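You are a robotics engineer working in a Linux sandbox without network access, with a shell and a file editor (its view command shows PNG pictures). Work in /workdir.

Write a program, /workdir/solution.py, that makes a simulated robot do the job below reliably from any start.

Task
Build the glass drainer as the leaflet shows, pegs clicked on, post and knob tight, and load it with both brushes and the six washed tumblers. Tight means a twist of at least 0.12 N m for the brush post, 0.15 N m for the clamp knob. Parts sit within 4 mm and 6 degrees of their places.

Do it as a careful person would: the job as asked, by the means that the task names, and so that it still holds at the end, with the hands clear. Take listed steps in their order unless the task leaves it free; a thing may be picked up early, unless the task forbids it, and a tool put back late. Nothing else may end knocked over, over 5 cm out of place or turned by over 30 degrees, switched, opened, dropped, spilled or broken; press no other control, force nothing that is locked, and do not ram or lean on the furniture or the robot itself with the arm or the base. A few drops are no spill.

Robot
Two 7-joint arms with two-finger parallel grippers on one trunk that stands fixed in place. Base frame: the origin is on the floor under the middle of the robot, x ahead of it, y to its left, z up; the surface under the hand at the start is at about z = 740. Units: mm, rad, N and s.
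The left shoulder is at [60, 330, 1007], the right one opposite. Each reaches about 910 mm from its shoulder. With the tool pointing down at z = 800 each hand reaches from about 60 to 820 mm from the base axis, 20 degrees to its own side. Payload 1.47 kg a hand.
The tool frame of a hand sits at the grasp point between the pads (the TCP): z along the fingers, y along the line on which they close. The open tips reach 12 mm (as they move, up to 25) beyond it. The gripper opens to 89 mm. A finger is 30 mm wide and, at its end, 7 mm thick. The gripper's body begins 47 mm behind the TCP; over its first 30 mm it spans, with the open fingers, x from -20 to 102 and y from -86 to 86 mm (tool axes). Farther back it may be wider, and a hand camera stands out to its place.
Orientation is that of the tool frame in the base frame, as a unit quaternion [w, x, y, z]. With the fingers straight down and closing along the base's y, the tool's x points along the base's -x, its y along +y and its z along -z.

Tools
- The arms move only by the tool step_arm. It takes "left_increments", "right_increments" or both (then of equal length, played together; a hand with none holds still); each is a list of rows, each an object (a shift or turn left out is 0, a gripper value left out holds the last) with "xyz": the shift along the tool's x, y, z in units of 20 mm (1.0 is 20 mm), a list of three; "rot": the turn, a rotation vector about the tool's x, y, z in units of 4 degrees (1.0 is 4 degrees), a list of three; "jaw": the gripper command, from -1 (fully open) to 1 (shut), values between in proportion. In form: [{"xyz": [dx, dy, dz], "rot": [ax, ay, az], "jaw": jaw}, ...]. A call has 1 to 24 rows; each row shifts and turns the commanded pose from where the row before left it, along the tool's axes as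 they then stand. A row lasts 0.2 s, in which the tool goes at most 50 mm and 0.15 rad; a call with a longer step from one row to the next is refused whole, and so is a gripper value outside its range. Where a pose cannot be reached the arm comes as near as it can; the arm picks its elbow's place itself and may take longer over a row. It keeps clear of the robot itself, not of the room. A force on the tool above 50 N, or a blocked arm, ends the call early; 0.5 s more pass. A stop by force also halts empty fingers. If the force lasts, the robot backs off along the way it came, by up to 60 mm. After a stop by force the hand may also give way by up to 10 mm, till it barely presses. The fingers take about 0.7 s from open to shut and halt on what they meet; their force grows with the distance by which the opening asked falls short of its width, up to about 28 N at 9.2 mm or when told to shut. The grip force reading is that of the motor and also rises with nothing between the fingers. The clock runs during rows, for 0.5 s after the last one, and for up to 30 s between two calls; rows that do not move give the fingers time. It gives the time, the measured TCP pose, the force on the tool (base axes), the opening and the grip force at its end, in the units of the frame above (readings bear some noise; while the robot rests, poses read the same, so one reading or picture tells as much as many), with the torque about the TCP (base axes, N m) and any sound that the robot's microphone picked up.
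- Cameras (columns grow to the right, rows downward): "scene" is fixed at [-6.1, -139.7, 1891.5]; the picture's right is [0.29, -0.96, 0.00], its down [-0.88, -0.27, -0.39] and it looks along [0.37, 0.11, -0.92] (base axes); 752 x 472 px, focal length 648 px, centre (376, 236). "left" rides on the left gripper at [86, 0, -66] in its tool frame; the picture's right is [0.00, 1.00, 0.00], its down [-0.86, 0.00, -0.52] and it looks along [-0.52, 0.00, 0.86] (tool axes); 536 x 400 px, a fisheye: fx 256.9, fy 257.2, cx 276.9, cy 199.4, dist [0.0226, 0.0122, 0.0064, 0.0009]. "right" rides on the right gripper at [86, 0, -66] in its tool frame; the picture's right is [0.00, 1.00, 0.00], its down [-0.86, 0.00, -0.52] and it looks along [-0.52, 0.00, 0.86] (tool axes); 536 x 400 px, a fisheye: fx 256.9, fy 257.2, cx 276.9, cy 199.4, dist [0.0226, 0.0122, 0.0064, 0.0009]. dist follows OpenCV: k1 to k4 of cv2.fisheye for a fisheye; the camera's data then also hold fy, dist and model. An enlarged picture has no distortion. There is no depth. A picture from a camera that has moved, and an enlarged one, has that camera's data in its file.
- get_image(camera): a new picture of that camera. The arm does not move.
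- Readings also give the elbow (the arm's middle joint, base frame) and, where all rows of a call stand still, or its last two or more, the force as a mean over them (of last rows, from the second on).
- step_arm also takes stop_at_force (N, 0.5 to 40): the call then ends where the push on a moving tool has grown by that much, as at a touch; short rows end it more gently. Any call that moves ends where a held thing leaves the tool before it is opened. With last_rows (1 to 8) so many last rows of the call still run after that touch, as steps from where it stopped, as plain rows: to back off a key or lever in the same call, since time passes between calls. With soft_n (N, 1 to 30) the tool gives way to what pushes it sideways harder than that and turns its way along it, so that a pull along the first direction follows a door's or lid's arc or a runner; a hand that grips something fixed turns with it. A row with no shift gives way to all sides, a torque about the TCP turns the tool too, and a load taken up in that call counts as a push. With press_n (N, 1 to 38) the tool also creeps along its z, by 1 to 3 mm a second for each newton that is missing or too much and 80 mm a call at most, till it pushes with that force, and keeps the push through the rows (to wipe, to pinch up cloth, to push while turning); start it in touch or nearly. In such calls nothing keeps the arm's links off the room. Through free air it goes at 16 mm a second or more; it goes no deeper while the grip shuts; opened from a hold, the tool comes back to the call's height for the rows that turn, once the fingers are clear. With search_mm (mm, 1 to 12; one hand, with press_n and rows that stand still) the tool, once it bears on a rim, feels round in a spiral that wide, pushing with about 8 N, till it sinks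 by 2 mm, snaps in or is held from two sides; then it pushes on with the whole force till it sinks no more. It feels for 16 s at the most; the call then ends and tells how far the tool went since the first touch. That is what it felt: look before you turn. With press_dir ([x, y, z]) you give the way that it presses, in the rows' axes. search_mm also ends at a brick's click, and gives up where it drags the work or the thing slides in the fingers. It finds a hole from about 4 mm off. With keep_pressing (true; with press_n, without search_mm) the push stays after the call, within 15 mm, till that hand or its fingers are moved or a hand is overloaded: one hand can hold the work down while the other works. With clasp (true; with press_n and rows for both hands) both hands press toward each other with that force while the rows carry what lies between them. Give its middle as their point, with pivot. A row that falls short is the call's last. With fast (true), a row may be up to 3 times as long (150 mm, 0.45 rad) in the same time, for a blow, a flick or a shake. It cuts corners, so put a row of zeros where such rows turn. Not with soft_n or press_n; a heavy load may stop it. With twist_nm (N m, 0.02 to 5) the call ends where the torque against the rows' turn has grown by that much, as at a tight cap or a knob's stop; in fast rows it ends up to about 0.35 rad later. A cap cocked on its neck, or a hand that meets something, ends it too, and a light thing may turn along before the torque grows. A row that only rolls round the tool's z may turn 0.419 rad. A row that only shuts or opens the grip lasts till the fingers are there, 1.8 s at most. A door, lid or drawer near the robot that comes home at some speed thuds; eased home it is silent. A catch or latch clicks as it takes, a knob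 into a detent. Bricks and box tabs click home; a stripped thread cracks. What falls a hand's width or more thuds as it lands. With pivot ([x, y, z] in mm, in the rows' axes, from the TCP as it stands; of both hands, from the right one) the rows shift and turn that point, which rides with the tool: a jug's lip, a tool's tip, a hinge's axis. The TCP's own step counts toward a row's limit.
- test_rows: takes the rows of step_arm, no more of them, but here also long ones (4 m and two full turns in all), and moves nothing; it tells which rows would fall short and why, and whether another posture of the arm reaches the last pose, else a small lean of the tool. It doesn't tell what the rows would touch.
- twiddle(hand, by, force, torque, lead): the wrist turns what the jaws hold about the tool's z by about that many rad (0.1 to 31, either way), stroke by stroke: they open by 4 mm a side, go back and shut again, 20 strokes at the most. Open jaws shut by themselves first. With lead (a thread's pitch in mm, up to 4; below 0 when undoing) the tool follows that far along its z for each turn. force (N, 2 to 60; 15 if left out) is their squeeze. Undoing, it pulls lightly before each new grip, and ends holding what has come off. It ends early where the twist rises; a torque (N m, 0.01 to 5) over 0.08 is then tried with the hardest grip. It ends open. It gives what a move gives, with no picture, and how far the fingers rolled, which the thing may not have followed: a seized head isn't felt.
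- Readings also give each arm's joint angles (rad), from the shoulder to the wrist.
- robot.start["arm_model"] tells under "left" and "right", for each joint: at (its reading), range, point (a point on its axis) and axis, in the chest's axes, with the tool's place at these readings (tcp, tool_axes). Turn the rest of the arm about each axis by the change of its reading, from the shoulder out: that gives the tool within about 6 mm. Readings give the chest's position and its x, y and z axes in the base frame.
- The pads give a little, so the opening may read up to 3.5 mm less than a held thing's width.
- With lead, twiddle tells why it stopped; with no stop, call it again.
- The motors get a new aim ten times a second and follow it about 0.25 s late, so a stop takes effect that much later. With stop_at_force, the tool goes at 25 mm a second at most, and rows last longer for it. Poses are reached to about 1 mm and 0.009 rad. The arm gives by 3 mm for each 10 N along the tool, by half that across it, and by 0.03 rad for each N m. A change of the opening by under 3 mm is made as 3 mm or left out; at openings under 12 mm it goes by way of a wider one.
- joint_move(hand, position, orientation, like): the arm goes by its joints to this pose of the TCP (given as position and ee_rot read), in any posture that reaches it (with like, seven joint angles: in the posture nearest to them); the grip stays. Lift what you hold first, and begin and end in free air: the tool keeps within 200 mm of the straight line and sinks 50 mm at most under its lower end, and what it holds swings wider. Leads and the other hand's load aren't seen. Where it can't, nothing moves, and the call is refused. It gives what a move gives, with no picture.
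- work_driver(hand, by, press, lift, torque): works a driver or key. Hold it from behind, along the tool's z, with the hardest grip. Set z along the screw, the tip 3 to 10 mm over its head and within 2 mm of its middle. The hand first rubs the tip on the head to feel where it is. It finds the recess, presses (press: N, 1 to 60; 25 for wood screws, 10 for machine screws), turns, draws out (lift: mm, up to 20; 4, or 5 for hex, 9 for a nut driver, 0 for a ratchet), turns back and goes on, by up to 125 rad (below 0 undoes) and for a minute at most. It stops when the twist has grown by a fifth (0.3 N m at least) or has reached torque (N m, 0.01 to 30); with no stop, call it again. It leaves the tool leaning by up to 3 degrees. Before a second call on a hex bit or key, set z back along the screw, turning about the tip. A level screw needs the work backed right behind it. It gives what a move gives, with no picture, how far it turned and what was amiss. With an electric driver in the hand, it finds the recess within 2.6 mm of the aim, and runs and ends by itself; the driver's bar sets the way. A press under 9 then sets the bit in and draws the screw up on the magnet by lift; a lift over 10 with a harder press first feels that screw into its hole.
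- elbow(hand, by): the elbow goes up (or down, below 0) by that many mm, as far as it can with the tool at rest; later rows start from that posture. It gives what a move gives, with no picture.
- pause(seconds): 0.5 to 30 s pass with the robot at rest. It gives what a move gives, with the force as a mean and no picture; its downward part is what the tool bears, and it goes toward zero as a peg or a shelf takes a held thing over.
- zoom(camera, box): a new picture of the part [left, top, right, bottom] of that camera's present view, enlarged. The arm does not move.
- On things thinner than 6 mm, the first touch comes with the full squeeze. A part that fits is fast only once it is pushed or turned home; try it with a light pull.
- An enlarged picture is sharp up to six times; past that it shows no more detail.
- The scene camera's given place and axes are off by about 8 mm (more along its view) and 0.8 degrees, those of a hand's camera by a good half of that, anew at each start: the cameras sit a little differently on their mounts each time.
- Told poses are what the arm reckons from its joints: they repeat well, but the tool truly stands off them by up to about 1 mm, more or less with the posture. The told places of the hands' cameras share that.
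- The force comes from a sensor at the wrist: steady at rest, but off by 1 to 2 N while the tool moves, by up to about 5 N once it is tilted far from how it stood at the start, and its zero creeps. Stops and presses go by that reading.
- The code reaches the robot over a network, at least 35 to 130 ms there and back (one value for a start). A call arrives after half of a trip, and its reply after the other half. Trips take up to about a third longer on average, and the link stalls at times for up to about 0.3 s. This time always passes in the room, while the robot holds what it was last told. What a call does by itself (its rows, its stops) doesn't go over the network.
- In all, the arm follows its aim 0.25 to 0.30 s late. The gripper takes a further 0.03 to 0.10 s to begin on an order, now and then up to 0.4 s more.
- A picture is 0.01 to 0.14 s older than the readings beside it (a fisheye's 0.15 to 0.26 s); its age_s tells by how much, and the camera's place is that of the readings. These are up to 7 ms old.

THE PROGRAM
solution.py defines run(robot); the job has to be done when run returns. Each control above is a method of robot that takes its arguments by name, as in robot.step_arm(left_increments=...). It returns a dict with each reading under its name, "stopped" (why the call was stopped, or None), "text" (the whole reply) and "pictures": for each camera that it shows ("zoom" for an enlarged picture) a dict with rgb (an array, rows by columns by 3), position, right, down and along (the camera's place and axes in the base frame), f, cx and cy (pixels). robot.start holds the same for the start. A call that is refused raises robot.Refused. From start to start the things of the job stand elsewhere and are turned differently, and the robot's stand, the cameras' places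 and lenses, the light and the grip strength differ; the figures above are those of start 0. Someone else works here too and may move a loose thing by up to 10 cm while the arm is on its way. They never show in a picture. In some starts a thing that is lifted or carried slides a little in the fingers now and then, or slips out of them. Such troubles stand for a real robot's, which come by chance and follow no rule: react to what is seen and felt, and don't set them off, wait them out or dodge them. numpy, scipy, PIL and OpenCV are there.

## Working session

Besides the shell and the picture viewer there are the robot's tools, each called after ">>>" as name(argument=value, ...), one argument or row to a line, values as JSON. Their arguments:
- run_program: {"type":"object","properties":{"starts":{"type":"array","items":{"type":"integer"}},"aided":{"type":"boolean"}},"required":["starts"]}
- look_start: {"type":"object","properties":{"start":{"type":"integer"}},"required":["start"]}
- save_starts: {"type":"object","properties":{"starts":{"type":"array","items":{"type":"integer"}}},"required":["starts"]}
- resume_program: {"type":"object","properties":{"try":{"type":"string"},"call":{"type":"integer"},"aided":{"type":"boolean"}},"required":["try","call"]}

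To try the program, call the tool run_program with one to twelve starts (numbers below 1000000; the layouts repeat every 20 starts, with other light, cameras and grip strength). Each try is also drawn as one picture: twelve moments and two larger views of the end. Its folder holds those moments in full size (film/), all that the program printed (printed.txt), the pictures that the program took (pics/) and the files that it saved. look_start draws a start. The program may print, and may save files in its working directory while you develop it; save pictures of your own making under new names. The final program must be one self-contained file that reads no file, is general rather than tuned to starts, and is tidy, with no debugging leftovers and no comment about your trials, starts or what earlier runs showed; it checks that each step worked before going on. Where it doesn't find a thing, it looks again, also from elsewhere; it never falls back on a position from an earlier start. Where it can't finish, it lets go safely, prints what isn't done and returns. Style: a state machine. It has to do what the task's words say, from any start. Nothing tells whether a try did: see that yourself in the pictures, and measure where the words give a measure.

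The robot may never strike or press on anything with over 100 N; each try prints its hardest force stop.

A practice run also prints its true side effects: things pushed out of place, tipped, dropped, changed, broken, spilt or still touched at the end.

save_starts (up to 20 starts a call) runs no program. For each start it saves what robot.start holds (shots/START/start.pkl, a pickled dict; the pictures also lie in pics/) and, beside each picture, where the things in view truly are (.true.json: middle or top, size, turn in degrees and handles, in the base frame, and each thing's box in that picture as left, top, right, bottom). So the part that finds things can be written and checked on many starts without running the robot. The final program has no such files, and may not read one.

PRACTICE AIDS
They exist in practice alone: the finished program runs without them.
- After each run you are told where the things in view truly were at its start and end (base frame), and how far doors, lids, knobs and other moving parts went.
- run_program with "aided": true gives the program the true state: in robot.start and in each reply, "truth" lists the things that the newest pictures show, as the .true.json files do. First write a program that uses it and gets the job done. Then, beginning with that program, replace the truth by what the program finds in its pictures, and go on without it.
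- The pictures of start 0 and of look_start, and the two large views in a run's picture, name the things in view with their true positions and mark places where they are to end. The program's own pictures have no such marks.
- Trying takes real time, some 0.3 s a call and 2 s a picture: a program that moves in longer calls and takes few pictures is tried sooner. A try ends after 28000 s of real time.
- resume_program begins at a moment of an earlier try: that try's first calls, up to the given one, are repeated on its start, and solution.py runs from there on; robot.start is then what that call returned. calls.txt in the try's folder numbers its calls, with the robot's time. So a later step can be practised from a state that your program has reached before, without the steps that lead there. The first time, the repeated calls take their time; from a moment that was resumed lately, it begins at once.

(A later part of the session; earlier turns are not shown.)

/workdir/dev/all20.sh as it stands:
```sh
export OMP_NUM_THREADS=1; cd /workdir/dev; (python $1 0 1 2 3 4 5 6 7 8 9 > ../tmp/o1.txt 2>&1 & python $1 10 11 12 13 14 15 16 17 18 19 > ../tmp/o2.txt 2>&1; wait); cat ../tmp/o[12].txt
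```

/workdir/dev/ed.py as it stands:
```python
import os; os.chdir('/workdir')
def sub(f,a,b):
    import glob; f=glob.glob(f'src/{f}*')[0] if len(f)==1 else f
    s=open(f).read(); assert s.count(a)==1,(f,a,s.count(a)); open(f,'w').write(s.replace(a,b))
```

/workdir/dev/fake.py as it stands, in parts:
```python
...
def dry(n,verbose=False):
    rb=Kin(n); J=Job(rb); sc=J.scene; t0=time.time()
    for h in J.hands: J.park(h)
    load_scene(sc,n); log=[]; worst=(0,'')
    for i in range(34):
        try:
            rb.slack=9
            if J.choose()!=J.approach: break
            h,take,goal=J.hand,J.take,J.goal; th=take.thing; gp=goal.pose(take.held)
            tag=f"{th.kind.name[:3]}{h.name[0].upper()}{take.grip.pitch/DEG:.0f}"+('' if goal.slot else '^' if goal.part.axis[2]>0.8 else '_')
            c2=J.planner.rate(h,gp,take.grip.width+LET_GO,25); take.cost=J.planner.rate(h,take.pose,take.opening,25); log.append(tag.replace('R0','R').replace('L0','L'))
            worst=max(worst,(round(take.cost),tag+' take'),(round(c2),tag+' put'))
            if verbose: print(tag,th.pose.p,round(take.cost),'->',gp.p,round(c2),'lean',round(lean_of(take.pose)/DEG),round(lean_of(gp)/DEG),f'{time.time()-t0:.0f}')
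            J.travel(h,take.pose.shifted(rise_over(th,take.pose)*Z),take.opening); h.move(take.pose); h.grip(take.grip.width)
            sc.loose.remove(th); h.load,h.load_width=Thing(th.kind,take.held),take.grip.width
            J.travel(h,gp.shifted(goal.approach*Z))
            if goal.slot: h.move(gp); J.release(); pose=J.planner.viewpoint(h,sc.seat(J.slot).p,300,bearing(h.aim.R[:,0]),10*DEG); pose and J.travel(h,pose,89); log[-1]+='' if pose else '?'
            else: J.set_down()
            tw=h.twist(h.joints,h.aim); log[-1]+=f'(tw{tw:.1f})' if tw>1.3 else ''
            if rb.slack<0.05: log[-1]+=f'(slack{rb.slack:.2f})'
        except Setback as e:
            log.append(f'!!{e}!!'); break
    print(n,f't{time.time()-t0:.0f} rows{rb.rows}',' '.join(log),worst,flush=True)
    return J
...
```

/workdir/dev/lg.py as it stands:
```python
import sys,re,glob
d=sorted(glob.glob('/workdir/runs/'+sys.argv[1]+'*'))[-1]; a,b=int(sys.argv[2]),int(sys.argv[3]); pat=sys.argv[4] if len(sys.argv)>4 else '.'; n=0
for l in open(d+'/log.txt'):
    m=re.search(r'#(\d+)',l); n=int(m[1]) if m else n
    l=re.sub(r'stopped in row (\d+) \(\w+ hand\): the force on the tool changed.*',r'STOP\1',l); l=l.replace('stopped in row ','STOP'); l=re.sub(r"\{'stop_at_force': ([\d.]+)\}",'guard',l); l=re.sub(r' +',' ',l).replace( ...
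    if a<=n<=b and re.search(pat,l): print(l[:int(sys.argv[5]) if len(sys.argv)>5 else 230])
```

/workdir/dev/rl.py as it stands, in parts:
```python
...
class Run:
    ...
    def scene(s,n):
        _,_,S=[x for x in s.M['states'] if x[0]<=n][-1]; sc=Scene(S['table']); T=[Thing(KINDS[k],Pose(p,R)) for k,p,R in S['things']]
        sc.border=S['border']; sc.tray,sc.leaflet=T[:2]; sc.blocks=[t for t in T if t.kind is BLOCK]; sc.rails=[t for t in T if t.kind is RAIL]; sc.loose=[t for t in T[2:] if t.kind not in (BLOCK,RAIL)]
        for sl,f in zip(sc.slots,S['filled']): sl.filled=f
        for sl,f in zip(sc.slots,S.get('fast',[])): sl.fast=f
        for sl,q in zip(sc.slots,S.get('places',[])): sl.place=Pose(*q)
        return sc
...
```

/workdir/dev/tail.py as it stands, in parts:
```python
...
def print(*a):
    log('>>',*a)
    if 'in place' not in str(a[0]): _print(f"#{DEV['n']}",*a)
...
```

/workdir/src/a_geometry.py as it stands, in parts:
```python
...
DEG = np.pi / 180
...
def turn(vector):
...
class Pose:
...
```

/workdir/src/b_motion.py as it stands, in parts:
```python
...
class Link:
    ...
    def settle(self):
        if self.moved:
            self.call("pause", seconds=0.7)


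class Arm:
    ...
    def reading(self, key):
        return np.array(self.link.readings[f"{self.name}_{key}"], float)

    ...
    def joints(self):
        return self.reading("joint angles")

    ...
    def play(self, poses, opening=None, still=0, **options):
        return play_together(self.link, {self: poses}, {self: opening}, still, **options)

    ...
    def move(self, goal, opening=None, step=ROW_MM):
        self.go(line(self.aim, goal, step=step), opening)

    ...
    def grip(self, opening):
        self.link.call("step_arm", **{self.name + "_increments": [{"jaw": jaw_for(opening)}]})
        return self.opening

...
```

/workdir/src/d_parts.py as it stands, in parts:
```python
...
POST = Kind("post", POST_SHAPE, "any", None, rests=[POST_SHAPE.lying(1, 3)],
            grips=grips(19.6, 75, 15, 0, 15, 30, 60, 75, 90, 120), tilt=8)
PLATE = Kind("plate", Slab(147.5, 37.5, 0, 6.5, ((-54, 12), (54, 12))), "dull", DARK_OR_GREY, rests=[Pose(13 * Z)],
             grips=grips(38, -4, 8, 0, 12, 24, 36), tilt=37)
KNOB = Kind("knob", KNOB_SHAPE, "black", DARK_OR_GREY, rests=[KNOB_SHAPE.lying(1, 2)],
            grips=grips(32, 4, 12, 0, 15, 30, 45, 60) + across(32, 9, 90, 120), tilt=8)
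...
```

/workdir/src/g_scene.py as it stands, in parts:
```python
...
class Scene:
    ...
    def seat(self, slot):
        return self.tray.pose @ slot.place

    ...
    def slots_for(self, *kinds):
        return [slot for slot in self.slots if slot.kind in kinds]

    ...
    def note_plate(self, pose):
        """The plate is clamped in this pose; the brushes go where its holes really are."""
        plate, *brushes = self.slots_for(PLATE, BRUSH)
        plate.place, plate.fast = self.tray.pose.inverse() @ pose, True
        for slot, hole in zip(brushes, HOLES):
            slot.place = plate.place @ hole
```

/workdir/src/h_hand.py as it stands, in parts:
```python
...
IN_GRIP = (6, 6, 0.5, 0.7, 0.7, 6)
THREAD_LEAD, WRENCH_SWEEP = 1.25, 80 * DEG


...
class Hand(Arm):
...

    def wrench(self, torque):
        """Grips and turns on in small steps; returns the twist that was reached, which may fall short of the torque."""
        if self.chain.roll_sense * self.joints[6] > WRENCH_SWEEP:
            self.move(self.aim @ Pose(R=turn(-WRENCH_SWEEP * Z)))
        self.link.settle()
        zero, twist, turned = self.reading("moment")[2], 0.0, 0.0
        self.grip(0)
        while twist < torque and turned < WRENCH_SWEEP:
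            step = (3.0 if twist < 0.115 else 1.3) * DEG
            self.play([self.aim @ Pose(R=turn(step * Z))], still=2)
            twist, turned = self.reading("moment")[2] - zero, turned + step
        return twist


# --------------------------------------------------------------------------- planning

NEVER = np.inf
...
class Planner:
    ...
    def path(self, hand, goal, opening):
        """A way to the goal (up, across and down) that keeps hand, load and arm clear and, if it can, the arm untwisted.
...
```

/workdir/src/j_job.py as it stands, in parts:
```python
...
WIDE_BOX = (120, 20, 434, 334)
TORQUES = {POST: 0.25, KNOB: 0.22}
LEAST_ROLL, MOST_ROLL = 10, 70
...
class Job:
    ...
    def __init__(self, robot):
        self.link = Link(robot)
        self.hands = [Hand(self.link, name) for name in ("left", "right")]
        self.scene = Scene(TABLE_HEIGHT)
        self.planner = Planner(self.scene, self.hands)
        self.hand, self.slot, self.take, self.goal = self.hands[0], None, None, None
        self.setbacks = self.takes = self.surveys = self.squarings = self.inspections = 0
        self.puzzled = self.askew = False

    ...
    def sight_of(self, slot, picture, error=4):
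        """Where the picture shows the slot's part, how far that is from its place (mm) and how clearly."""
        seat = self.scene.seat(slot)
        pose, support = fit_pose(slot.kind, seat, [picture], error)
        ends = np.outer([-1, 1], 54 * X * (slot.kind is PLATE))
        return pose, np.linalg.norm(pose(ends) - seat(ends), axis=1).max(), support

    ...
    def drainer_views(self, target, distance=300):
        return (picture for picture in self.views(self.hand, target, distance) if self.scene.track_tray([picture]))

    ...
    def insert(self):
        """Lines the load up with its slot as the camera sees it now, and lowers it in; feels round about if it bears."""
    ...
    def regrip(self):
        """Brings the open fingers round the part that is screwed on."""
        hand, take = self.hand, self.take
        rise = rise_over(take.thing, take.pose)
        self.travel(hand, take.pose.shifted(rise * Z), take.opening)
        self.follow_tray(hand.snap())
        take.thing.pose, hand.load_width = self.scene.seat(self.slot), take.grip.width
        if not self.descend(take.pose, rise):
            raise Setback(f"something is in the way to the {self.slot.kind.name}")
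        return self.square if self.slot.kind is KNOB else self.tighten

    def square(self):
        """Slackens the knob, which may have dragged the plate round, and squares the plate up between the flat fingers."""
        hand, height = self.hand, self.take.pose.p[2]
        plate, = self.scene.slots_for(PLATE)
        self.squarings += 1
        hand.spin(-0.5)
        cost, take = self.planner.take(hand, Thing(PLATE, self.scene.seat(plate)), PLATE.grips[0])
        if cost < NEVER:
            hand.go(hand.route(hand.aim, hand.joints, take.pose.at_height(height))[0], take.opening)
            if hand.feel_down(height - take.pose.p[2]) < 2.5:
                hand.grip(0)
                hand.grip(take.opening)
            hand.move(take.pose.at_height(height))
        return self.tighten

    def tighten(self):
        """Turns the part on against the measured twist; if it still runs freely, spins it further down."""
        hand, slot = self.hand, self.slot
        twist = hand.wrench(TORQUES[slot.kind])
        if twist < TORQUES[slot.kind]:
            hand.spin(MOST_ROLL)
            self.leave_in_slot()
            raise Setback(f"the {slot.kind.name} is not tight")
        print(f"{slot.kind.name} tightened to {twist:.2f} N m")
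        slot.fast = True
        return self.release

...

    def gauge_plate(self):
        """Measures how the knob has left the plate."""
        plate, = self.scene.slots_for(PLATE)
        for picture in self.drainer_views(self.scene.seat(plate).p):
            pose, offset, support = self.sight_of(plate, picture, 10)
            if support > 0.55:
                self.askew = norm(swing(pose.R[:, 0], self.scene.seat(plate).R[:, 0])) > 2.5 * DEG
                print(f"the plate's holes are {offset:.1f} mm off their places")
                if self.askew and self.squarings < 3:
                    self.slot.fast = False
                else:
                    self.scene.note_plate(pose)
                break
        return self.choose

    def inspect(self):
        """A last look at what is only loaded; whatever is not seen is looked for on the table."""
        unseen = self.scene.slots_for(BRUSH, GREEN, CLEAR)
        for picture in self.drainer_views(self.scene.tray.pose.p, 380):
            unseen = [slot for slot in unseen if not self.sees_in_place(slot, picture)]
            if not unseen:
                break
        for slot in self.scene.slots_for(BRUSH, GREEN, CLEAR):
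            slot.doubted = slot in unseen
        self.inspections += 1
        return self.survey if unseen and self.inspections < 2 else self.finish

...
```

```bash
cd /workdir/dev; cat > /tmp/e.py <<'E'
import sys; sys.path.insert(0,'/workdir/dev')
from ed import *
s=open('/workdir/src/h_hand.py').read()
a=s.index('    def wrench(self, torque):'); b=s.index('# --------------------------------------------------------------------------- planning')
s=s[:a]+'''    def wrench(self):
        """Grips and turns on in small steps till the part is hard home; returns a twist that was read twice at least."""
        if self.chain.roll_sense * self.joints[6] > WRENCH_STEPS * WRENCH_STEP:
            self.move(self.aim @ Pose(R=turn(-WRENCH_STEPS * WRENCH_STEP * Z)))
        self.link.settle()
        zero, twists = self.reading("moment")[2], [0.0, 0.0]
        self.grip(0)
        for _ in range(WRENCH_STEPS):
            self.play([self.aim @ Pose(R=turn(WRENCH_STEP * Z))], still=2)
            twists = sorted([*twists, self.reading("moment")[2] - zero])
            if twists[-2] > HARD_HOME:
                break
        return twists[-2]


'''+s[b:]
s=s.replace('THREAD_LEAD, WRENCH_SWEEP = 1.25, 80 * DEG\n','THREAD_LEAD, WRENCH_STEP, WRENCH_STEPS, HARD_HOME = 1.25, 2 * DEG, 40, 0.3\n')
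open('/workdir/src/h_hand.py','w').write(s)
s=open('/workdir/src/j_job.py').read()
a=s.index('    def square(self):'); b=s.index('    def tighten(self):')
s=s[:a]+s[b:]
a=s.index('    def gauge_plate(self):'); b=s.index('    def inspect(self):')
s=s[:a]+'''    def gauge_plate(self):
        """Measures where the plate's holes are; if it is askew, the post has turned back and is driven home by the knob."""
        plate, = self.scene.slots_for(PLATE)
        sights = (self.sight_of(plate, picture, 10) for picture in self.drainer_views(self.scene.seat(plate).p))
        pose, offset, _ = next((sight for sight in sights if sight[2] > 0.55), (None, NEVER, 0))
        print(f"the plate's holes are {offset:.1f} mm off their places")
        self.askew, self.gaugings = offset > 4, self.gaugings + 1
        if offset > 3 and self.gaugings < 3:
            self.slot.fast = False
        elif pose:
            self.scene.note_plate(pose)
        return self.choose

'''+s[b:]
open('/workdir/src/j_job.py','w').write(s)
sub('j','return self.square if self.slot.kind is KNOB else self.tighten','return self.tighten')
sub('j','twist = hand.wrench(TORQUES[slot.kind])\n        if twist < TORQUES[slot.kind]:','twist = hand.wrench()\n        if twist < TORQUES[slot.kind] + TORQUE_MARGIN:')
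sub('j','TORQUES = {POST: 0.25, KNOB: 0.22}','TORQUES, TORQUE_MARGIN = {POST: 0.12, KNOB: 0.15}, 0.05')
sub('j','self.squarings','self.gaugings')
E
python /tmp/e.py; cd ..; sed -i 's/if goal.slot: h.move(gp); J.release()/if goal.slot: h.move(gp); J.slot.fast=J.slot.kind in (PEG,POST,KNOB); J.release(); (J.slot.kind in (POST,KNOB)) and log.append("rg"+J.planner.regrip(J.slot).hand.name[0])/' dev/fake.py; python dev/lg.py 041_start52 66 100 "" 170 | cut -c1-170;  python dev/lg.py 041_start53 238 275 "" 170 | cut -c1-170
```

```text
 #66 t139 1 R [407.1 -185. 802.] w 13.7 F [1.5 -0.5 0.5]
 #67 t140 1 R [406.7 -184.7 803.9] w 13.7 F [0. -0.2 -0.1]
 #68 t141 6 R guard [408.3 -183.7 802.] w 13.7 F [0.7 -0.9 1.1] STOP3
 #69 t142 4 R {'press_n': 5} [409. -185. 800.8] w 13.7 F [2.5 -2.7 4.4]
 gap peg 5N before 13.5 after 12.3 off [1.7 -0.8]
 #70 t143 1 R [406.6 -184.3 802.5] w 13.7 F [0.5 -0.1 0.3]
 #71 t144 1 R [403.1 -183.3 803.6] w 13.7 F [-0.2 0. 0.]
 #72 t145 6 R guard [403.5 -183.5 803.5] w 13.7 F [-0.5 -0.3 1.9] STOP2
 #73 t147 4 R {'press_n': 5} [404.5 -183.3 803.5] w 13.7 F [-0.2 -1.2 3.8]
 gap peg 5N before 15.0 after 15.0 off [-2.8 0.9]
 #74 t148 1 R [403.5 -183.5 806.4] w 13.7 F [0.1 -0.3 0.1]
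 #75 t148 1 R [407.9 -182.6 804.4] w 13.7 F [0.1 -0.3 -0.2]
 #76 t150 6 R guard [408.2 -182.5 802.4] w 13.7 F [0.6 -1.2 1.9] STOP3
 #77 t151 4 R {'press_n': 5} [408.7 -184.4 801.9] w 13.7 F [2.1 -3.7 3.1]
 gap peg 5N before 13.9 after 13.4 off [1.4 -0.2]
 #78 t152 1 R [407.3 -183.2 803.6] w 13.7 F [0.3 -0.7 0.]
 #79 t153 1 R [405.8 -184.6 803.4] w 13.7 F [-0.1 -1. 1.9]
 #80 t154 6 R guard [405.4 -184.3 803.4] w 13.7 F [0.3 -0.6 0.1] STOP2
 #81 t155 4 R {'press_n': 5} [407.1 -184.5 801.7] w 13.7 F [2.6 -0.9 4.5]
 gap peg 5N before 14.9 after 13.2 off [-0.2 -0.3]
 #82 t156 1 R [404.6 -183.9 803.6] w 13.7 F [0.1 -0.2 0.1]
 #83 t157 1 R [404.9 -182.9 803.9] w 13.7 F [0.1 -0.2 0.]
 #84 t158 6 R guard [405.4 -182.7 803.4] w 13.7 F [0.1 -0.7 1.2] STOP2
 #85 t160 4 R {'press_n': 5} [405.8 -181.5 803.4] w 13.7 F [0.3 -0.9 3.6]
 gap peg 5N before 14.9 after 14.9 off [-1.5 2.7]
 #86 t160 1 R [404.6 -183. 806.2] w 13.7 F [0. -0.3 -0.1]
 #87 t161 1 R [407.6 -186.1 804.6] w 13.7 F [0.1 -0.4 -0.1]
 #88 t163 6 R guard [408.5 -185. 801.5] w 13.7 F [1.5 1.5 1.9] STOP3
 #89 t164 4 R {'press_n': 5} [408.2 -185.2 800.1] w 13.7 F [1.8 1.9 4.1]
 gap peg 5N before 13.0 after 11.6 off [0.9 -1.]
 #90 t165 1 R [406.8 -186.4 802.3] w 13.7 F [1.2 0.2 0.3]
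!! setback the peg did not go in
>> setback in insert: the peg did not go in
== recover #90 t165 real265 peg
 #91 t166 4 R [407. -185.9 828.1] w 13.7 F [0. -0.1 -0.3]
== carry #91 t166 real267 peg
 #92 t168 5 R [407.4 -185.1 825.7] w 13.7 F [-0.2 -0.6 -0.5]
 fit 5 peg pic17 e3 sup 1.00 tool-d [-2.1 -0.5 3.2] mid [-1.6 -0.1 3.2] rot [0.6 -1. -0.] at [405.7 -185.1 785.]
== insert #94 t170 real273 peg
 fit 6 tray pic18 e3 sup 1.00 tool-d [-0.3 -0.2 -0.] mid [-0.3 -0.2 -0.] rot [0. 0. 0.1] at [446.8 -57.7 740.2]
 #96 t171 1 R [408.8 -183.4 819.4] w 13.7 F [0.2 -0.2 -0.3]
 #97 t173 8 R guard [407.8 -184.1 801.5] w 13.7 F [-0.7 -1. 1.4] STOP6
 #98 t174 4 R {'press_n': 5} [408.1 -183.9 800.7] w 13.7 F [-1.9 -1. 3.6]
 gap peg 5N before 9.9 after 9.1 off [-0.1 -0.2]
== click #98 t174 real283 peg
 #99 t176 6 R {'press_n': 10} [408.1 -183.9 797.2] w 13.7 F [-3.9 -2.5 9.2]
 gap peg 10N before 9.1 after 5.6 off [-0.1 -0.2]
 #100 t178 6 R {'press_n': 16} [407.9 -183.8 792.4] w 13.7 F [-4.8 -4. 14.7] heard: snap
 gap peg 16N before 5.6 after 0.8 off [-0.3 -0.1]
== release #100 t178 real291 peg
 #238 t457 1 R [824.1 -389. 821.2] w 35.1 F [0.4 0.1 0.]
 #239 t460 10 R guard [823.8 -388.6 772.1] w 35.1 F [0.8 0.2 -0.1]
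 #240 t461 1 R [823.8 -388.6 772.4] w 13.5 F [0.4 0.2 0.1]
== carry #240 t461 real742 peg
 #241 t465 18 R [589.4 -527.4 799.6] w 13.5 F [0.3 0.2 -0.2]
 fit 28 peg pic47 e3 sup 0.69 tool-d [0.6 0.1 -1.2] mid [0.8 0.1 -1.9] rot [-0.1 1.4 0.1] at [561.8 -517.2 788.8]
== set_down #243 t466 real755 peg
 #244 t468 1 R [588.7 -526.6 780.9] w 13.5 F [0.4 0.3 -0.3]
 #245 t469 4 R guard [588.8 -526.5 778.4] w 13.5 F [0.3 0.3 0.4] STOP3
!! setback the peg did not reach the table
>> setback in set_down: the peg did not reach the table
== recover #245 t469 real759 peg
 #246 t471 4 R [588.6 -526.4 802.3] w 13.5 F [0.3 0.3 -0.2]
== carry #246 t471 real764 peg
 #247 t475 9 R [553.7 -526.5 797.2] w 13.5 F [0.5 0.1 -0.3]
 fit 29 peg pic48 e3 sup 0.69 tool-d [-0.7 0. 2.7] mid [-0.4 0. 1.2] rot [-0. 3. 0.] at [525.1 -515.8 784.5]
== set_down #249 t476 real776 peg
 #250 t477 1 R [555.9 -527.4 782.1] w 13.5 F [0.2 0.3 -0.2]
 #251 t478 4 R guard [555.9 -527.2 776.8] w 13.5 F [0.3 0.3 0.4] STOP3
 #252 t479 1 R [555.9 -527.2 776.7] w 35.7 F [0.2 0. -0.1]
 #253 t481 5 R [556. -527. 831.7] w 35.7 F [0.3 0.2 -0.1]
== choose #253 t481 real784 peg
 plan right pitch 78 [526.8 -516.5 761.1] -> [514.3 -564.2 748.] table
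== approach #253 t481 real784 peg
 #254 t485 16 R [566.2 -531.6 834.2] w 35.7 F [0.1 0.2 0.]
 fit 30 peg pic49 e10 sup 0.85 tool-d [0.8 -3.3 -0.4] mid [0.7 -1.9 -0.4] rot [1.3 0. 2.5] at [528.7 -513.8 761.1]
== pick #256 t486 real793 peg
 #257 t487 1 R [567.3 -529.6 823.1] w 35.7 F [0.4 0.3 0.2]
 #258 t490 11 R guard [567.1 -530. 771.4] w 35.7 F [0.3 0.1 0.1]
 #259 t491 1 R [567.1 -530. 771.5] w 14.1 F [0.2 0.1 0.1]
== carry #259 t491 real800 peg
 #260 t497 24 R [513.1 -568.4 830.8] w 14.1 F [0.6 -0.9 0.2]
 #261 t498 2 R [513.4 -568.4 815.6] w 14.1 F [0.6 -1. 0.1]
 fit 31 peg pic50 e3 sup 1.00 tool-d [-1. -0. 2.2] mid [-1.2 -0.1 1.2] rot [-0. 2.1 -0.1] at [514.4 -562.3 771.]
== set_down #263 t499 real815 peg
 #264 t500 1 R [513. -568.7 802.5] w 14.1 F [0.3 -0.9 0.1]
 #265 t502 4 R guard [512.9 -569.8 792.6] w 14.1 F [0.7 -0.8 1.1] STOP4
 #266 t503 1 R [513.2 -568.5 792.2] w 36.3 F [0.6 -0.8 0.4]
 #267 t504 5 R [513.3 -569. 849.] w 36.3 F [0.5 -0.7 0.4]
== choose #267 t504 real821 peg
 plan right pitch 0 [513.6 -565.5 740.1] -> [533.9 -98.5 751.2] slot
== approach #267 t504 real822 peg
 #268 t510 24 R [513.7 -564.3 901.5] w 36.3 F [0.5 0.3 0.3]
 #269 t511 4 R [513.7 -564.3 846.6] w 36.3 F [0.4 0.3 0.2]
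 fit 32 peg pic51 e10 sup 1.00 tool-d [0.7 1. 0.] mid [0.7 1. 0.] rot [-0. 0. 0.2] at [513.8 -566.6 740.1]
== pick #271 t513 real832 peg
 #272 t514 1 R [513.7 -567.1 834.9] w 36.3 F [0.1 0.2 -0.1]
 #273 t516 11 R guard [513.6 -567.1 782.] w 36.3 F [0.5 0.3 0.3]
 #274 t518 1 R [513.5 -567.1 781.8] w 14.1 F [0.4 0.4 0.2]
== carry #274 t518 real838 peg
 #275 t523 24 R [534.7 -98.9 947.1] w 14.1 F [0.2 0.4 0.]
```

```bash
cd /workdir; python dev/lg.py 041_start52 50 66 "" 170 | cut -c1-170;  python dev/lg.py 041_start49 105 420 "==|setback|>>|plan|found|fit .* peg" 190 | grep -vE "== (pick|insert|click|release|carry|approach|set_down)" | cut -c1-190 | head -90
```

```text
 #50 t111 5 R [442.9 -568.3 848.4] w 35.5 F [0.5 -0.3 0.5]
== choose #50 t111 real179 peg
 plan right pitch 0 [444.3 -564.5 740.2] -> [408. -183.4 751.] slot
== approach #50 t111 real179 peg
 #51 t117 24 R [444.6 -564.1 902.] w 35.5 F [0.4 0. 0.1]
 #52 t118 4 R [444.6 -564. 847.5] w 35.5 F [0.3 -0.1 0.]
 fit 2 peg pic14 e10 sup 1.00 tool-d [0.4 1.9 -0.] mid [0.4 1.9 -0.] rot [0. -0. -0.5] at [443.9 -566.3 740.2]
== pick #54 t120 real190 peg
 #55 t121 1 R [443.7 -566.4 834.5] w 35.5 F [0. -0.5 0.6]
 #56 t124 11 R guard [442.9 -567. 780.8] w 35.5 F [0.1 0.1 0.1]
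 #57 t125 1 R [443.2 -566.8 780.9] w 13.7 F [0. 0. 0.1]
== carry #57 t125 real195 peg
 #58 t131 24 R [407.7 -184.3 827.1] w 13.7 F [0.2 -0.4 0.]
 #59 t132 1 R [407.7 -184.7 827.2] w 13.7 F [0.1 -0.5 0.1]
 fit 3 peg pic15 e3 sup 0.81 tool-d [1.6 1.3 -3.3] mid [0.4 0.8 -3.3] rot [-0.9 2.4 0.] at [409.7 -185.2 789.7]
== insert #61 t133 real209 peg
 fit 4 tray pic16 e3 sup 1.00 tool-d [0.2 0.8 -0.] mid [0.2 0.8 -0.] rot [-0. -0. 0.2] at [447.2 -57.9 740.2]
 #63 t135 4 R [406.6 -184.2 816.1] w 13.7 F [0. -0.3 0.1]
 #64 t137 8 R guard [407.6 -184.8 802.3] w 13.7 F [0. -0.4 0.1] STOP6
 #65 t138 4 R {'press_n': 5} [408.6 -184.5 799.9] w 13.7 F [1.7 -2.2 4.6]
 gap peg 5N before 13.8 after 11.4 off [1.3 -0.3]
 #66 t139 1 R [407.1 -185. 802.] w 13.7 F [1.5 -0.5 0.5]
== choose #108 t223 real342 peg
 plan right pitch 78 [811.5 -240.6 761.1] -> [620.7 -389.2 748.1] table
 fit 10 peg pic22 e10 sup 0.97 tool-d [0.5 -0.2 -0.3] mid [0.5 -0.5 -0.3] rot [-0.3 -0. -0.5] at [811. -240.9 761.1]
!! setback the right arm did not get there: STOP19 (right hand): the held thing left the tool; the commanded pose is now the measured one
>> setback in carry: the right arm did not get there: STOP19 (right hand): the held thing left the tool; the commanded pose is now the measured one
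== recover #116 t242 real368 peg
== survey #117 t243 real370 peg
 found pos(431,-320,746):1.00/0.67 bru(550,-323,740):0.82/0.94 cup(571,-222,740):0.85/0.90 pla(385,313,753):0.77/0.86 peg_(397,-446,761):0.74/0.87 peg_(673,-201,761):0.73/0.88 bru(333,-34,74
== scour #137 t269 real419 peg
 fit 15 peg pic39 e4 sup 0.18 tool-d [4.3 7.6 1.3] mid [2.9 8.1 1.1] rot [1. 2.7 0.2] at [576.9 -3.6 755.3]
 fit 16 peg pic39 e9 sup 0.20 tool-d [-3.2 -7.6 -0.5] mid [-4. -7.2 -0.4] rot [-0.2 -0.9 2.1] at [575.1 33.1 805.8]
 fit 17 peg pic39 e3 sup 0.14 tool-d [-3.8 -2.9 -1.3] mid [-2.7 -3.9 -1.3] rot [1.3 1.3 -4.4] at [571.5 29.4 801.9]
 fit 18 peg pic39 e9 sup 0.30 tool-d [6.9 0.4 1.4] mid [6.1 -1.2 1.6] rot [1.3 0. 5.6] at [559.3 -77.6 807.3]
 fit 19 peg pic39 e3 sup 0.27 tool-d [2.6 -2.3 -0.5] mid [4.5 -1.4 -0.6] rot [-0.9 1.8 -6.1] at [550.2 -67.9 801.7]
 fit 20 peg pic39 e9 sup 0.17 tool-d [-4.7 -3.6 -0.3] mid [-3.6 -5.1 0.4] rot [2.4 -0.3 -4.4] at [536.9 -43.4 798.7]
 fit 21 peg pic39 e3 sup 0.11 tool-d [-4.2 -3.7 -0.7] mid [-4.8 -3. -0.9] rot [-1.3 -0.3 2.9] at [534.5 -54.1 797.6]
 fit 22 peg pic39 e9 sup 0.25 tool-d [-1.6 3.5 0.1] mid [-0.6 3.7 0.9] rot [-1.7 1.7 1.9] at [492.5 138. 802.2]
 fit 23 peg pic39 e3 sup 0.22 tool-d [1.8 3.5 -0.2] mid [1.6 3.6 -0.3] rot [0.2 -0.3 -0.7] at [498.4 143.1 795.4]
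 fit 24 peg pic39 e9 sup 0.22 tool-d [-4.4 -6.2 -2.2] mid [-5.1 -4.1 -2.8] rot [-3.3 0.6 5.9] at [493.2 33.1 807.4]
 fit 25 peg pic39 e3 sup 0.21 tool-d [-0.6 -3.5 -1.2] mid [-2.2 -4.4 -1.] rot [1.6 -2. 4.2] at [500.7 26.5 800.8]
 fit 26 peg pic39 e9 sup 0.22 tool-d [-4.1 -0.9 -3.2] mid [-2.8 1.1 -2.8] rot [-4.3 1.8 5.] at [567.8 5.3 812.7]
 fit 27 peg pic39 e3 sup 0.23 tool-d [5.2 -1.6 1.2] mid [4.7 -0.3 1.2] rot [-2.7 -0.8 2.7] at [579.1 7.8 798.5]
 fit 28 peg pic39 e9 sup 0.33 tool-d [-8.5 1.7 -2.8] mid [-7.1 2.2 -2.6] rot [-1.4 2.2 3.9] at [483. 86.3 811.6]
 fit 29 peg pic39 e3 sup 0.18 tool-d [-2.1 1.3 -2.2] mid [-2.8 -0. -2.4] rot [2.1 -1.4 2.6] at [495. 88.6 802.6]
 fit 30 peg pic39 e9 sup 0.35 tool-d [-3.1 4.9 -0.8] mid [2.5 6.2 0.2] rot [2.1 1.6 -14.6] at [491.6 -51.8 796.8]
 fit 31 peg pic39 e3 sup 0.39 tool-d [2.9 1.9 -0.3] mid [3.1 1.5 0.] rot [1.1 0.5 -0.3] at [489.6 -53.5 794.7]
 fit 32 peg pic39 e9 sup 0.45 tool-d [2.8 1.7 3.1] mid [2.4 1.7 3.4] rot [-0.3 1.1 -0.1] at [587.3 -70.5 764.2]
 fit 33 peg pic39 e3 sup 0.50 tool-d [5. 3.6 0.7] mid [7.2 2.6 0.3] rot [-0.3 -3.2 5.5] at [589.3 -73.5 757.4]
 fit 34 peg pic39 e9 sup 0.31 tool-d [-1.1 4.1 3.3] mid [-3. 4.7 3.1] rot [0.5 -0.1 -4.1] at [472.2 -38.7 774.]
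 fit 35 peg pic39 e3 sup 0.31 tool-d [2.8 -0.3 -0.8] mid [2.2 0.6 0.3] rot [-2.2 1. -2.1] at [483.8 -41. 781.5]
 found kno(303,47,740):0.78/0.95 bru(550,-323,740):0.77/0.95 pos(430,-320,746):1.00/0.70 peg_(592,-72,758):1.00/0.66 peg_(660,-42,761):0.71/0.92 bru(334,-35,740):0.71/0.91 peg_(396,-446,761)
== choose #163 t315 real502 peg
 plan right pitch -25 [591.7 -72.4 758.4] -> [578.4 5. 750.4] slot
 fit 36 peg pic42 e10 sup 0.43 tool-d [1.6 3.7 0.2] mid [1.6 3.5 0.2] rot [-0.1 -0. 1.1] at [588.8 -75.3 758.4]
== relocate #169 t356 real530 peg
>> looking for the peg again
== survey #169 t356 real530 peg
 found pos(431,-320,746):1.00/0.71 cup(571,-222,740):0.80/0.89 bru(550,-323,740):0.77/0.91 peg_(396,-446,761):0.76/0.92 bru(333,-34,740):0.70/0.94 peg_(660,-42,761):0.69/0.91 pla(385,313,753
== scour #188 t380 real570 peg
 fit 41 peg pic59 e4 sup 0.19 tool-d [0.9 6. 0.2] mid [1.3 7.2 0.3] rot [2.4 -0.8 0.4] at [575.5 0.2 756.]
 fit 42 peg pic59 e9 sup 0.18 tool-d [-8.7 -1.4 -0.6] mid [-5.1 -4.6 0.2] rot [3.6 0.9 -12.4] at [532.8 -42.2 798.4]
 fit 43 peg pic59 e3 sup 0.14 tool-d [-7.6 -1.3 -2.2] mid [-6.2 -1.8 -2.2] rot [0.2 1.1 -3.8] at [534.1 -45.2 795.8]
 fit 44 peg pic59 e9 sup 0.23 tool-d [3.5 -6.3 0.2] mid [2.2 -6.5 0.5] rot [0.9 -2.1 2.3] at [579.8 28. 806.5]
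 fit 45 peg pic59 e3 sup 0.20 tool-d [3.1 0.6 -1.2] mid [3.1 -0.8 -0.9] rot [2.2 -0.6 -3.8] at [574.4 22.5 802.4]
 fit 46 peg pic59 e9 sup 0.58 tool-d [-0.7 7.3 5.4] mid [2.7 6.8 5.6] rot [-0.9 -2. 9.5] at [486.1 -73. 760.2]
 fit 47 peg pic59 e3 sup 0.61 tool-d [0.6 5. 3.2] mid [3.7 4.2 3.6] rot [-1.9 -1.7 9.] at [486.3 -73.3 759.8]
 fit 48 peg pic59 e9 sup 0.23 tool-d [2.1 -6.9 -0.3] mid [2.2 -8.2 0.6] rot [3.3 0.2 -0.3] at [512.1 28.3 804.2]
 fit 49 peg pic59 e3 sup 0.24 tool-d [2.4 1.6 1.3] mid [2.1 2.2 1.1] rot [-1.3 -0. 1.3] at [498.5 19.4 798.2]
 fit 50 peg pic59 e9 sup 0.28 tool-d [-2.9 4.4 0.4] mid [-1.2 4.2 1.4] rot [-2.1 2.1 4.4] at [491.2 138.4 801.8]
 fit 51 peg pic59 e3 sup 0.29 tool-d [2.6 5.9 0.5] mid [2.2 5.3 -0.] rot [1.1 -1.4 0.6] at [497.7 141.3 794.2]
 fit 52 peg pic59 e9 sup 0.58 tool-d [6.2 0.6 0.8] mid [5.7 -0.2 0.7] rot [-1.5 0.9 -0.2] at [587.8 -80.1 753.8]
 fit 53 peg pic59 e3 sup 0.60 tool-d [3.9 0.3 0.1] mid [2.2 -2. -0.2] rot [-4.9 3.2 1.7] at [588. -79.9 754.6]
 fit 54 peg pic59 e9 sup 0.26 tool-d [7.3 1.1 1.6] mid [6. -0.7 1.7] rot [1. -0.5 7.] at [559.4 -78.1 807.3]
 fit 55 peg pic59 e3 sup 0.25 tool-d [4.1 -2.6 -0.5] mid [4.9 -1.6 -0.8] rot [-1.7 0.7 -2.7] at [553.6 -66.9 800.7]
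 fit 56 peg pic59 e9 sup 0.34 tool-d [1. 6.3 2.6] mid [4.3 1.7 4.2] rot [-2.2 3.8 15.] at [591.4 -25.7 796.1]
 fit 57 peg pic59 e3 sup 0.32 tool-d [2.6 -2.4 1.1] mid [1.8 -1.7 0.8] rot [0.6 -0.9 -2.8] at [590. -24.4 795.5]
 fit 58 peg pic59 e9 sup 0.45 tool-d [0.9 9.1 5.6] mid [3.3 6.8 4.9] rot [-0.3 -2.6 7.6] at [588.3 -73.8 765.6]
 fit 59 peg pic59 e3 sup 0.46 tool-d [0.4 2.8 -2.7] mid [0.3 2.1 -2.5] rot [-0.8 0.6 1.4] at [587.4 -67.1 768.1]
 fit 60 peg pic59 e9 sup 0.41 tool-d [-5.3 10.7 1.9] mid [-6.1 9.5 2.9] rot [0.9 1.6 2.9] at [624.8 -56.4 771.7]
 fit 61 peg pic59 e3 sup 0.47 tool-d [-3.2 2.7 -1.3] mid [-1.5 4.4 -0.9] rot [0.9 0.1 -5.1] at [628.6 -55. 765.3]
 found bru(550,-322,740):0.82/0.92 kno(303,47,740):0.76/0.95 cup(571,-222,740):0.85/0.79 peg_(660,-42,761):0.72/0.95 pla(386,312,753):0.76/0.86 pos(430,-320,746):1.00/0.63 peg_(397,-446,761)
== choose #214 t425 real659 peg
 plan right pitch 25 [485.4 -73.2 759.1] -> [578.6 5.3 750.5] slot
 fit 62 peg pic62 e10 sup 0.60 tool-d [-0.8 0.7 0.1] mid [-0.8 0.6 0.1] rot [-0. -0. -0.3] at [485.6 -74.2 759.1]
>> missed the peg
== relocate #225 t473 real715 peg
>> looking for the peg again
== survey #225 t473 real715 peg
 found pos(430,-320,746):1.00/0.71 bru(550,-323,740):0.77/0.96 cup(571,-222,740):0.80/0.87 peg_(396,-446,761):0.75/0.89 pla(385,313,753):0.77/0.87 peg_(661,-42,761):0.70/0.95 bru(333,-34,740
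== scour #244 t498 real767 peg
 fit 67 peg pic79 e4 sup 0.19 tool-d [0.4 4.8 0.2] mid [-0.3 4.8 0.1] rot [-0. 1.4 0.4] at [575.7 1.1 755.7]
 fit 68 peg pic79 e9 sup 0.24 tool-d [-1.3 -5.4 -0.5] mid [1.9 -4.7 0.4] rot [2.3 3.1 -10.7] at [556.8 -67.7 807.8]
 fit 69 peg pic79 e3 sup 0.21 tool-d [2.3 2.6 -1.4] mid [4.4 1.8 -1.2] rot [1.7 2.5 -6.8] at [541.1 -69.7 800.5]
 fit 70 peg pic79 e9 sup 0.16 tool-d [-9.5 -1.4 -0.9] mid [-6. -4.1 -0.3] rot [2.6 1.3 -11.3] at [532. -42. 798.5]
 fit 71 peg pic79 e3 sup 0.16 tool-d [0.1 -4.9 -1.1] mid [-2.5 -4.5 -1.1] rot [-0.4 -1.6 7.2] at [545.9 -51.4 796.5]
 fit 72 peg pic79 e9 sup 0.23 tool-d [3.2 -5.2 -0.2] mid [2.5 -5.6 0.1] rot [1. -1.2 0.4] at [578.6 27.1 806.7]
 fit 73 peg pic79 e3 sup 0.22 tool-d [-0.4 -2.2 -0.9] mid [0.7 -3.6 -0.6] rot [2.4 0.7 -5.5] at [580. 26. 802.5]
 fit 74 peg pic79 e9 sup 0.29 tool-d [4.5 5. -2.9] mid [4.1 5.1 -3.] rot [-0.1 -0.8 -0.3] at [495.3 5.8 814.]
 fit 75 peg pic79 e3 sup 0.31 tool-d [-3.4 5.8 -0.5] mid [-0.9 5.4 -0.2] rot [1.5 4.2 -5.7] at [491.8 9.3 798.4]
 fit 76 peg pic79 e9 sup 0.52 tool-d [1.6 5.8 3.2] mid [3.8 5.9 3.] rot [0.7 -1.6 5.8] at [488.3 -73.4 762.6]
 fit 77 peg pic79 e3 sup 0.48 tool-d [2.1 4.2 1.] mid [3.5 2.9 1.5] rot [-1.7 -0. 4.7] at [489.4 -70.5 767.6]
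 fit 78 peg pic79 e9 sup 0.45 tool-d [-3.8 6.5 0.7] mid [-3.7 6.5 1.7] rot [1.3 1.5 -0.2] at [628.3 -54.3 773.1]
 fit 79 peg pic79 e3 sup 0.44 tool-d [-4.6 -0.6 -3.6] mid [-3.8 0.4 -3.8] rot [-0. -0.5 -2.7] at [628.4 -54.9 770.1]
 fit 80 peg pic79 e9 sup 0.40 tool-d [6.4 7.4 5.1] mid [6.7 5.7 3.9] rot [1.5 -2.2 3.6] at [589.4 -36.5 787.3]
 fit 81 peg pic79 e3 sup 0.38 tool-d [0.5 -2.3 1.6] mid [0.9 -1.8 2.3] rot [-1.1 1.6 -0.4] at [591.4 -25.7 794.8]
 fit 82 peg pic79 e9 sup 0.32 tool-d [2.4 6. 2.9] mid [2.5 6. 3.] rot [-0.4 0.2 0.3] at [479. -29.9 793.3]
 fit 83 peg pic79 e3 sup 0.30 tool-d [1.1 2.2 3.1] mid [-0.9 2.4 2.3] rot [1.8 -1. -5.2] at [479.4 -27.8 794.5]
 fit 84 peg pic79 e9 sup 0.30 tool-d [7.9 1.5 3.6] mid [7. 3.2 3.8] rot [-0.3 0.4 -4.5] at [506.5 127.4 789.1]
 fit 85 peg pic79 e3 sup 0.25 tool-d [1.4 -1.8 -1.7] mid [2.2 1.5 -0.6] rot [-3.8 3.4 -7.4] at [498.3 153.3 795.9]
 fit 86 peg pic79 e9 sup 0.36 tool-d [-2.7 5.6 1.1] mid [2.7 7. 2.] rot [1.9 1.4 -14.3] at [491.8 -52.7 795.]
```

```bash
cd /workdir; python dev/lg.py 041_start49 0 560 "setback|>>|plan|found|== (survey|scour)" 900 | sed -E 's/ (bru|cup|kno|pos|pla|gre|cle|blo)_?\([^ ]*//g' | cut -c1-250
```

```text
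== survey #0 t0 real0
 found peg_(660,-42,761):0.72/0.94 peg_(367,-110,761):0.69/0.91 peg_(672,-201,761):0.72/0.83 peg_(396,-446,761):0.73/0.78 peg_(691,-401,761):0.72/0.79 peg_(812,-241,761):0.67/0.75
 plan left pitch 78 [366.6 -109.8 761.1] -> [378.3 107.8 748.1] table
 plan left pitch 0 [377.9 107.9 740.2] -> [578.7 170. 751.] slot
 plan right pitch 78 [691. -401.3 761.1] -> [620.7 -424.2 748.1] table
 plan right pitch 0 [621. -424.1 740.2] -> [577.6 88.3 751.3] slot
 plan right pitch 78 [811.5 -240.6 761.1] -> [620.7 -389.2 748.1] table
!! setback the right arm did not get there: STOP19 (right hand): the held thing left the tool; the commanded pose is now the measured one
>> setback in carry: the right arm did not get there: STOP19 (right hand): the held thing left the tool; the commanded pose is now the measured one
== survey #117 t243 real370 peg
 found peg_(397,-446,761):0.74/0.87 peg_(673,-201,761):0.73/0.88 peg_(661,-42,761):0.70/0.90 peg_(719,-309,761):0.71/0.85
== scour #137 t269 real419 peg
 found peg_(592,-72,758):1.00/0.66 peg_(660,-42,761):0.71/0.92 peg_(396,-446,761):0.74/0.88 peg_(719,-308,761):0.71/0.83
 plan right pitch -25 [591.7 -72.4 758.4] -> [578.4 5. 750.4] slot
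>> looking for the peg again
== survey #169 t356 real530 peg
 found peg_(396,-446,761):0.76/0.92 peg_(660,-42,761):0.69/0.91 peg_(719,-309,761):0.71/0.85 peg_(673,-202,761):0.71/0.85
== scour #188 t380 real570 peg
 found peg_(660,-42,761):0.72/0.95 peg_(397,-446,761):0.73/0.86 peg_(485,-73,759):1.00/0.59 peg_(672,-201,761):0.70/0.82
 plan right pitch 25 [485.4 -73.2 759.1] -> [578.6 5.3 750.5] slot
>> missed the peg
>> looking for the peg again
== survey #225 t473 real715 peg
 found peg_(396,-446,761):0.75/0.89 peg_(661,-42,761):0.70/0.95 peg_(673,-201,761):0.72/0.87 peg_(719,-309,761):0.72/0.86
== scour #244 t498 real767 peg
 found peg_(660,-42,761):0.72/0.95 peg_(396,-446,761):0.74/0.88 peg_(719,-308,761):0.71/0.83 peg_(672,-201,761):0.70/0.78
 plan right pitch 85 [719. -308. 761.1] -> [620.7 -389.2 748.1] table
 plan right pitch 0 [620.6 -389.1 740.2] -> [578.5 5. 750.4] slot
 plan right pitch -120 [396.2 -445.9 761.1] -> [387.7 -468. 760.9] table
!! setback the right arm did not get there: STOP5 (right hand): the held thing left the tool; the commanded pose is now the measured one
>> setback in carry: the right arm did not get there: STOP5 (right hand): the held thing left the tool; the commanded pose is now the measured one
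== survey #313 t648 real957 peg
 found peg_(673,-201,761):0.72/0.96 peg_(352,-443,761):0.72/0.88 peg_(660,-41,761):0.70/0.89
== scour #332 t672 real995 peg
 found peg_(660,-42,761):0.71/0.94 peg_(351,-442,761):0.72/0.85 peg_(486,-73,759):1.00/0.59
 plan left pitch -25 [486. -73.2 759.5] -> [493. 169.6 750.5] slot
>> looking for the peg again
== survey #366 t758 real1111 peg
 found peg_(351,-443,761):0.73/0.88 peg_(660,-42,761):0.70/0.91 peg_(673,-202,761):0.71/0.87
== scour #386 t784 real1164 peg
 found peg_(660,-42,761):0.72/0.95 peg_(351,-443,761):0.73/0.93 peg_(672,-201,761):0.72/0.82
 plan right pitch -105 [351.5 -443.1 761.1] -> [405.6 -465. 760.9] table
 plan right pitch 78 [405.9 -465.5 761.1] -> [371.7 -492.8 748.1] table
 plan right pitch 0 [371. -492.9 740.2] -> [492.6 170.4 750.9] slot
 plan right pitch -105 [671.6 -201. 761.1] -> [600.5 -436.3 760.9] table
 plan right pitch 78 [600.4 -436.8 761.1] -> [581.7 -457.8 748.1] table
 plan right pitch 0 [581.3 -457.9 740.2] -> [493.1 87.7 750.6] slot
 plan right pitch 120 [659.7 -42.1 761.1] -> [596.1 -428.7 760.9] table
 plan right pitch 78 [595.7 -429.3 761.1] -> [581.7 -457.8 748.1] table
 plan right pitch 0 [582.6 -457.6 740.2] -> [493.3 5.7 750.6] slot
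 plan right pitch 0 [570.1 -222. 740.2] -> [590.5 -79.7 750.5] slot
```

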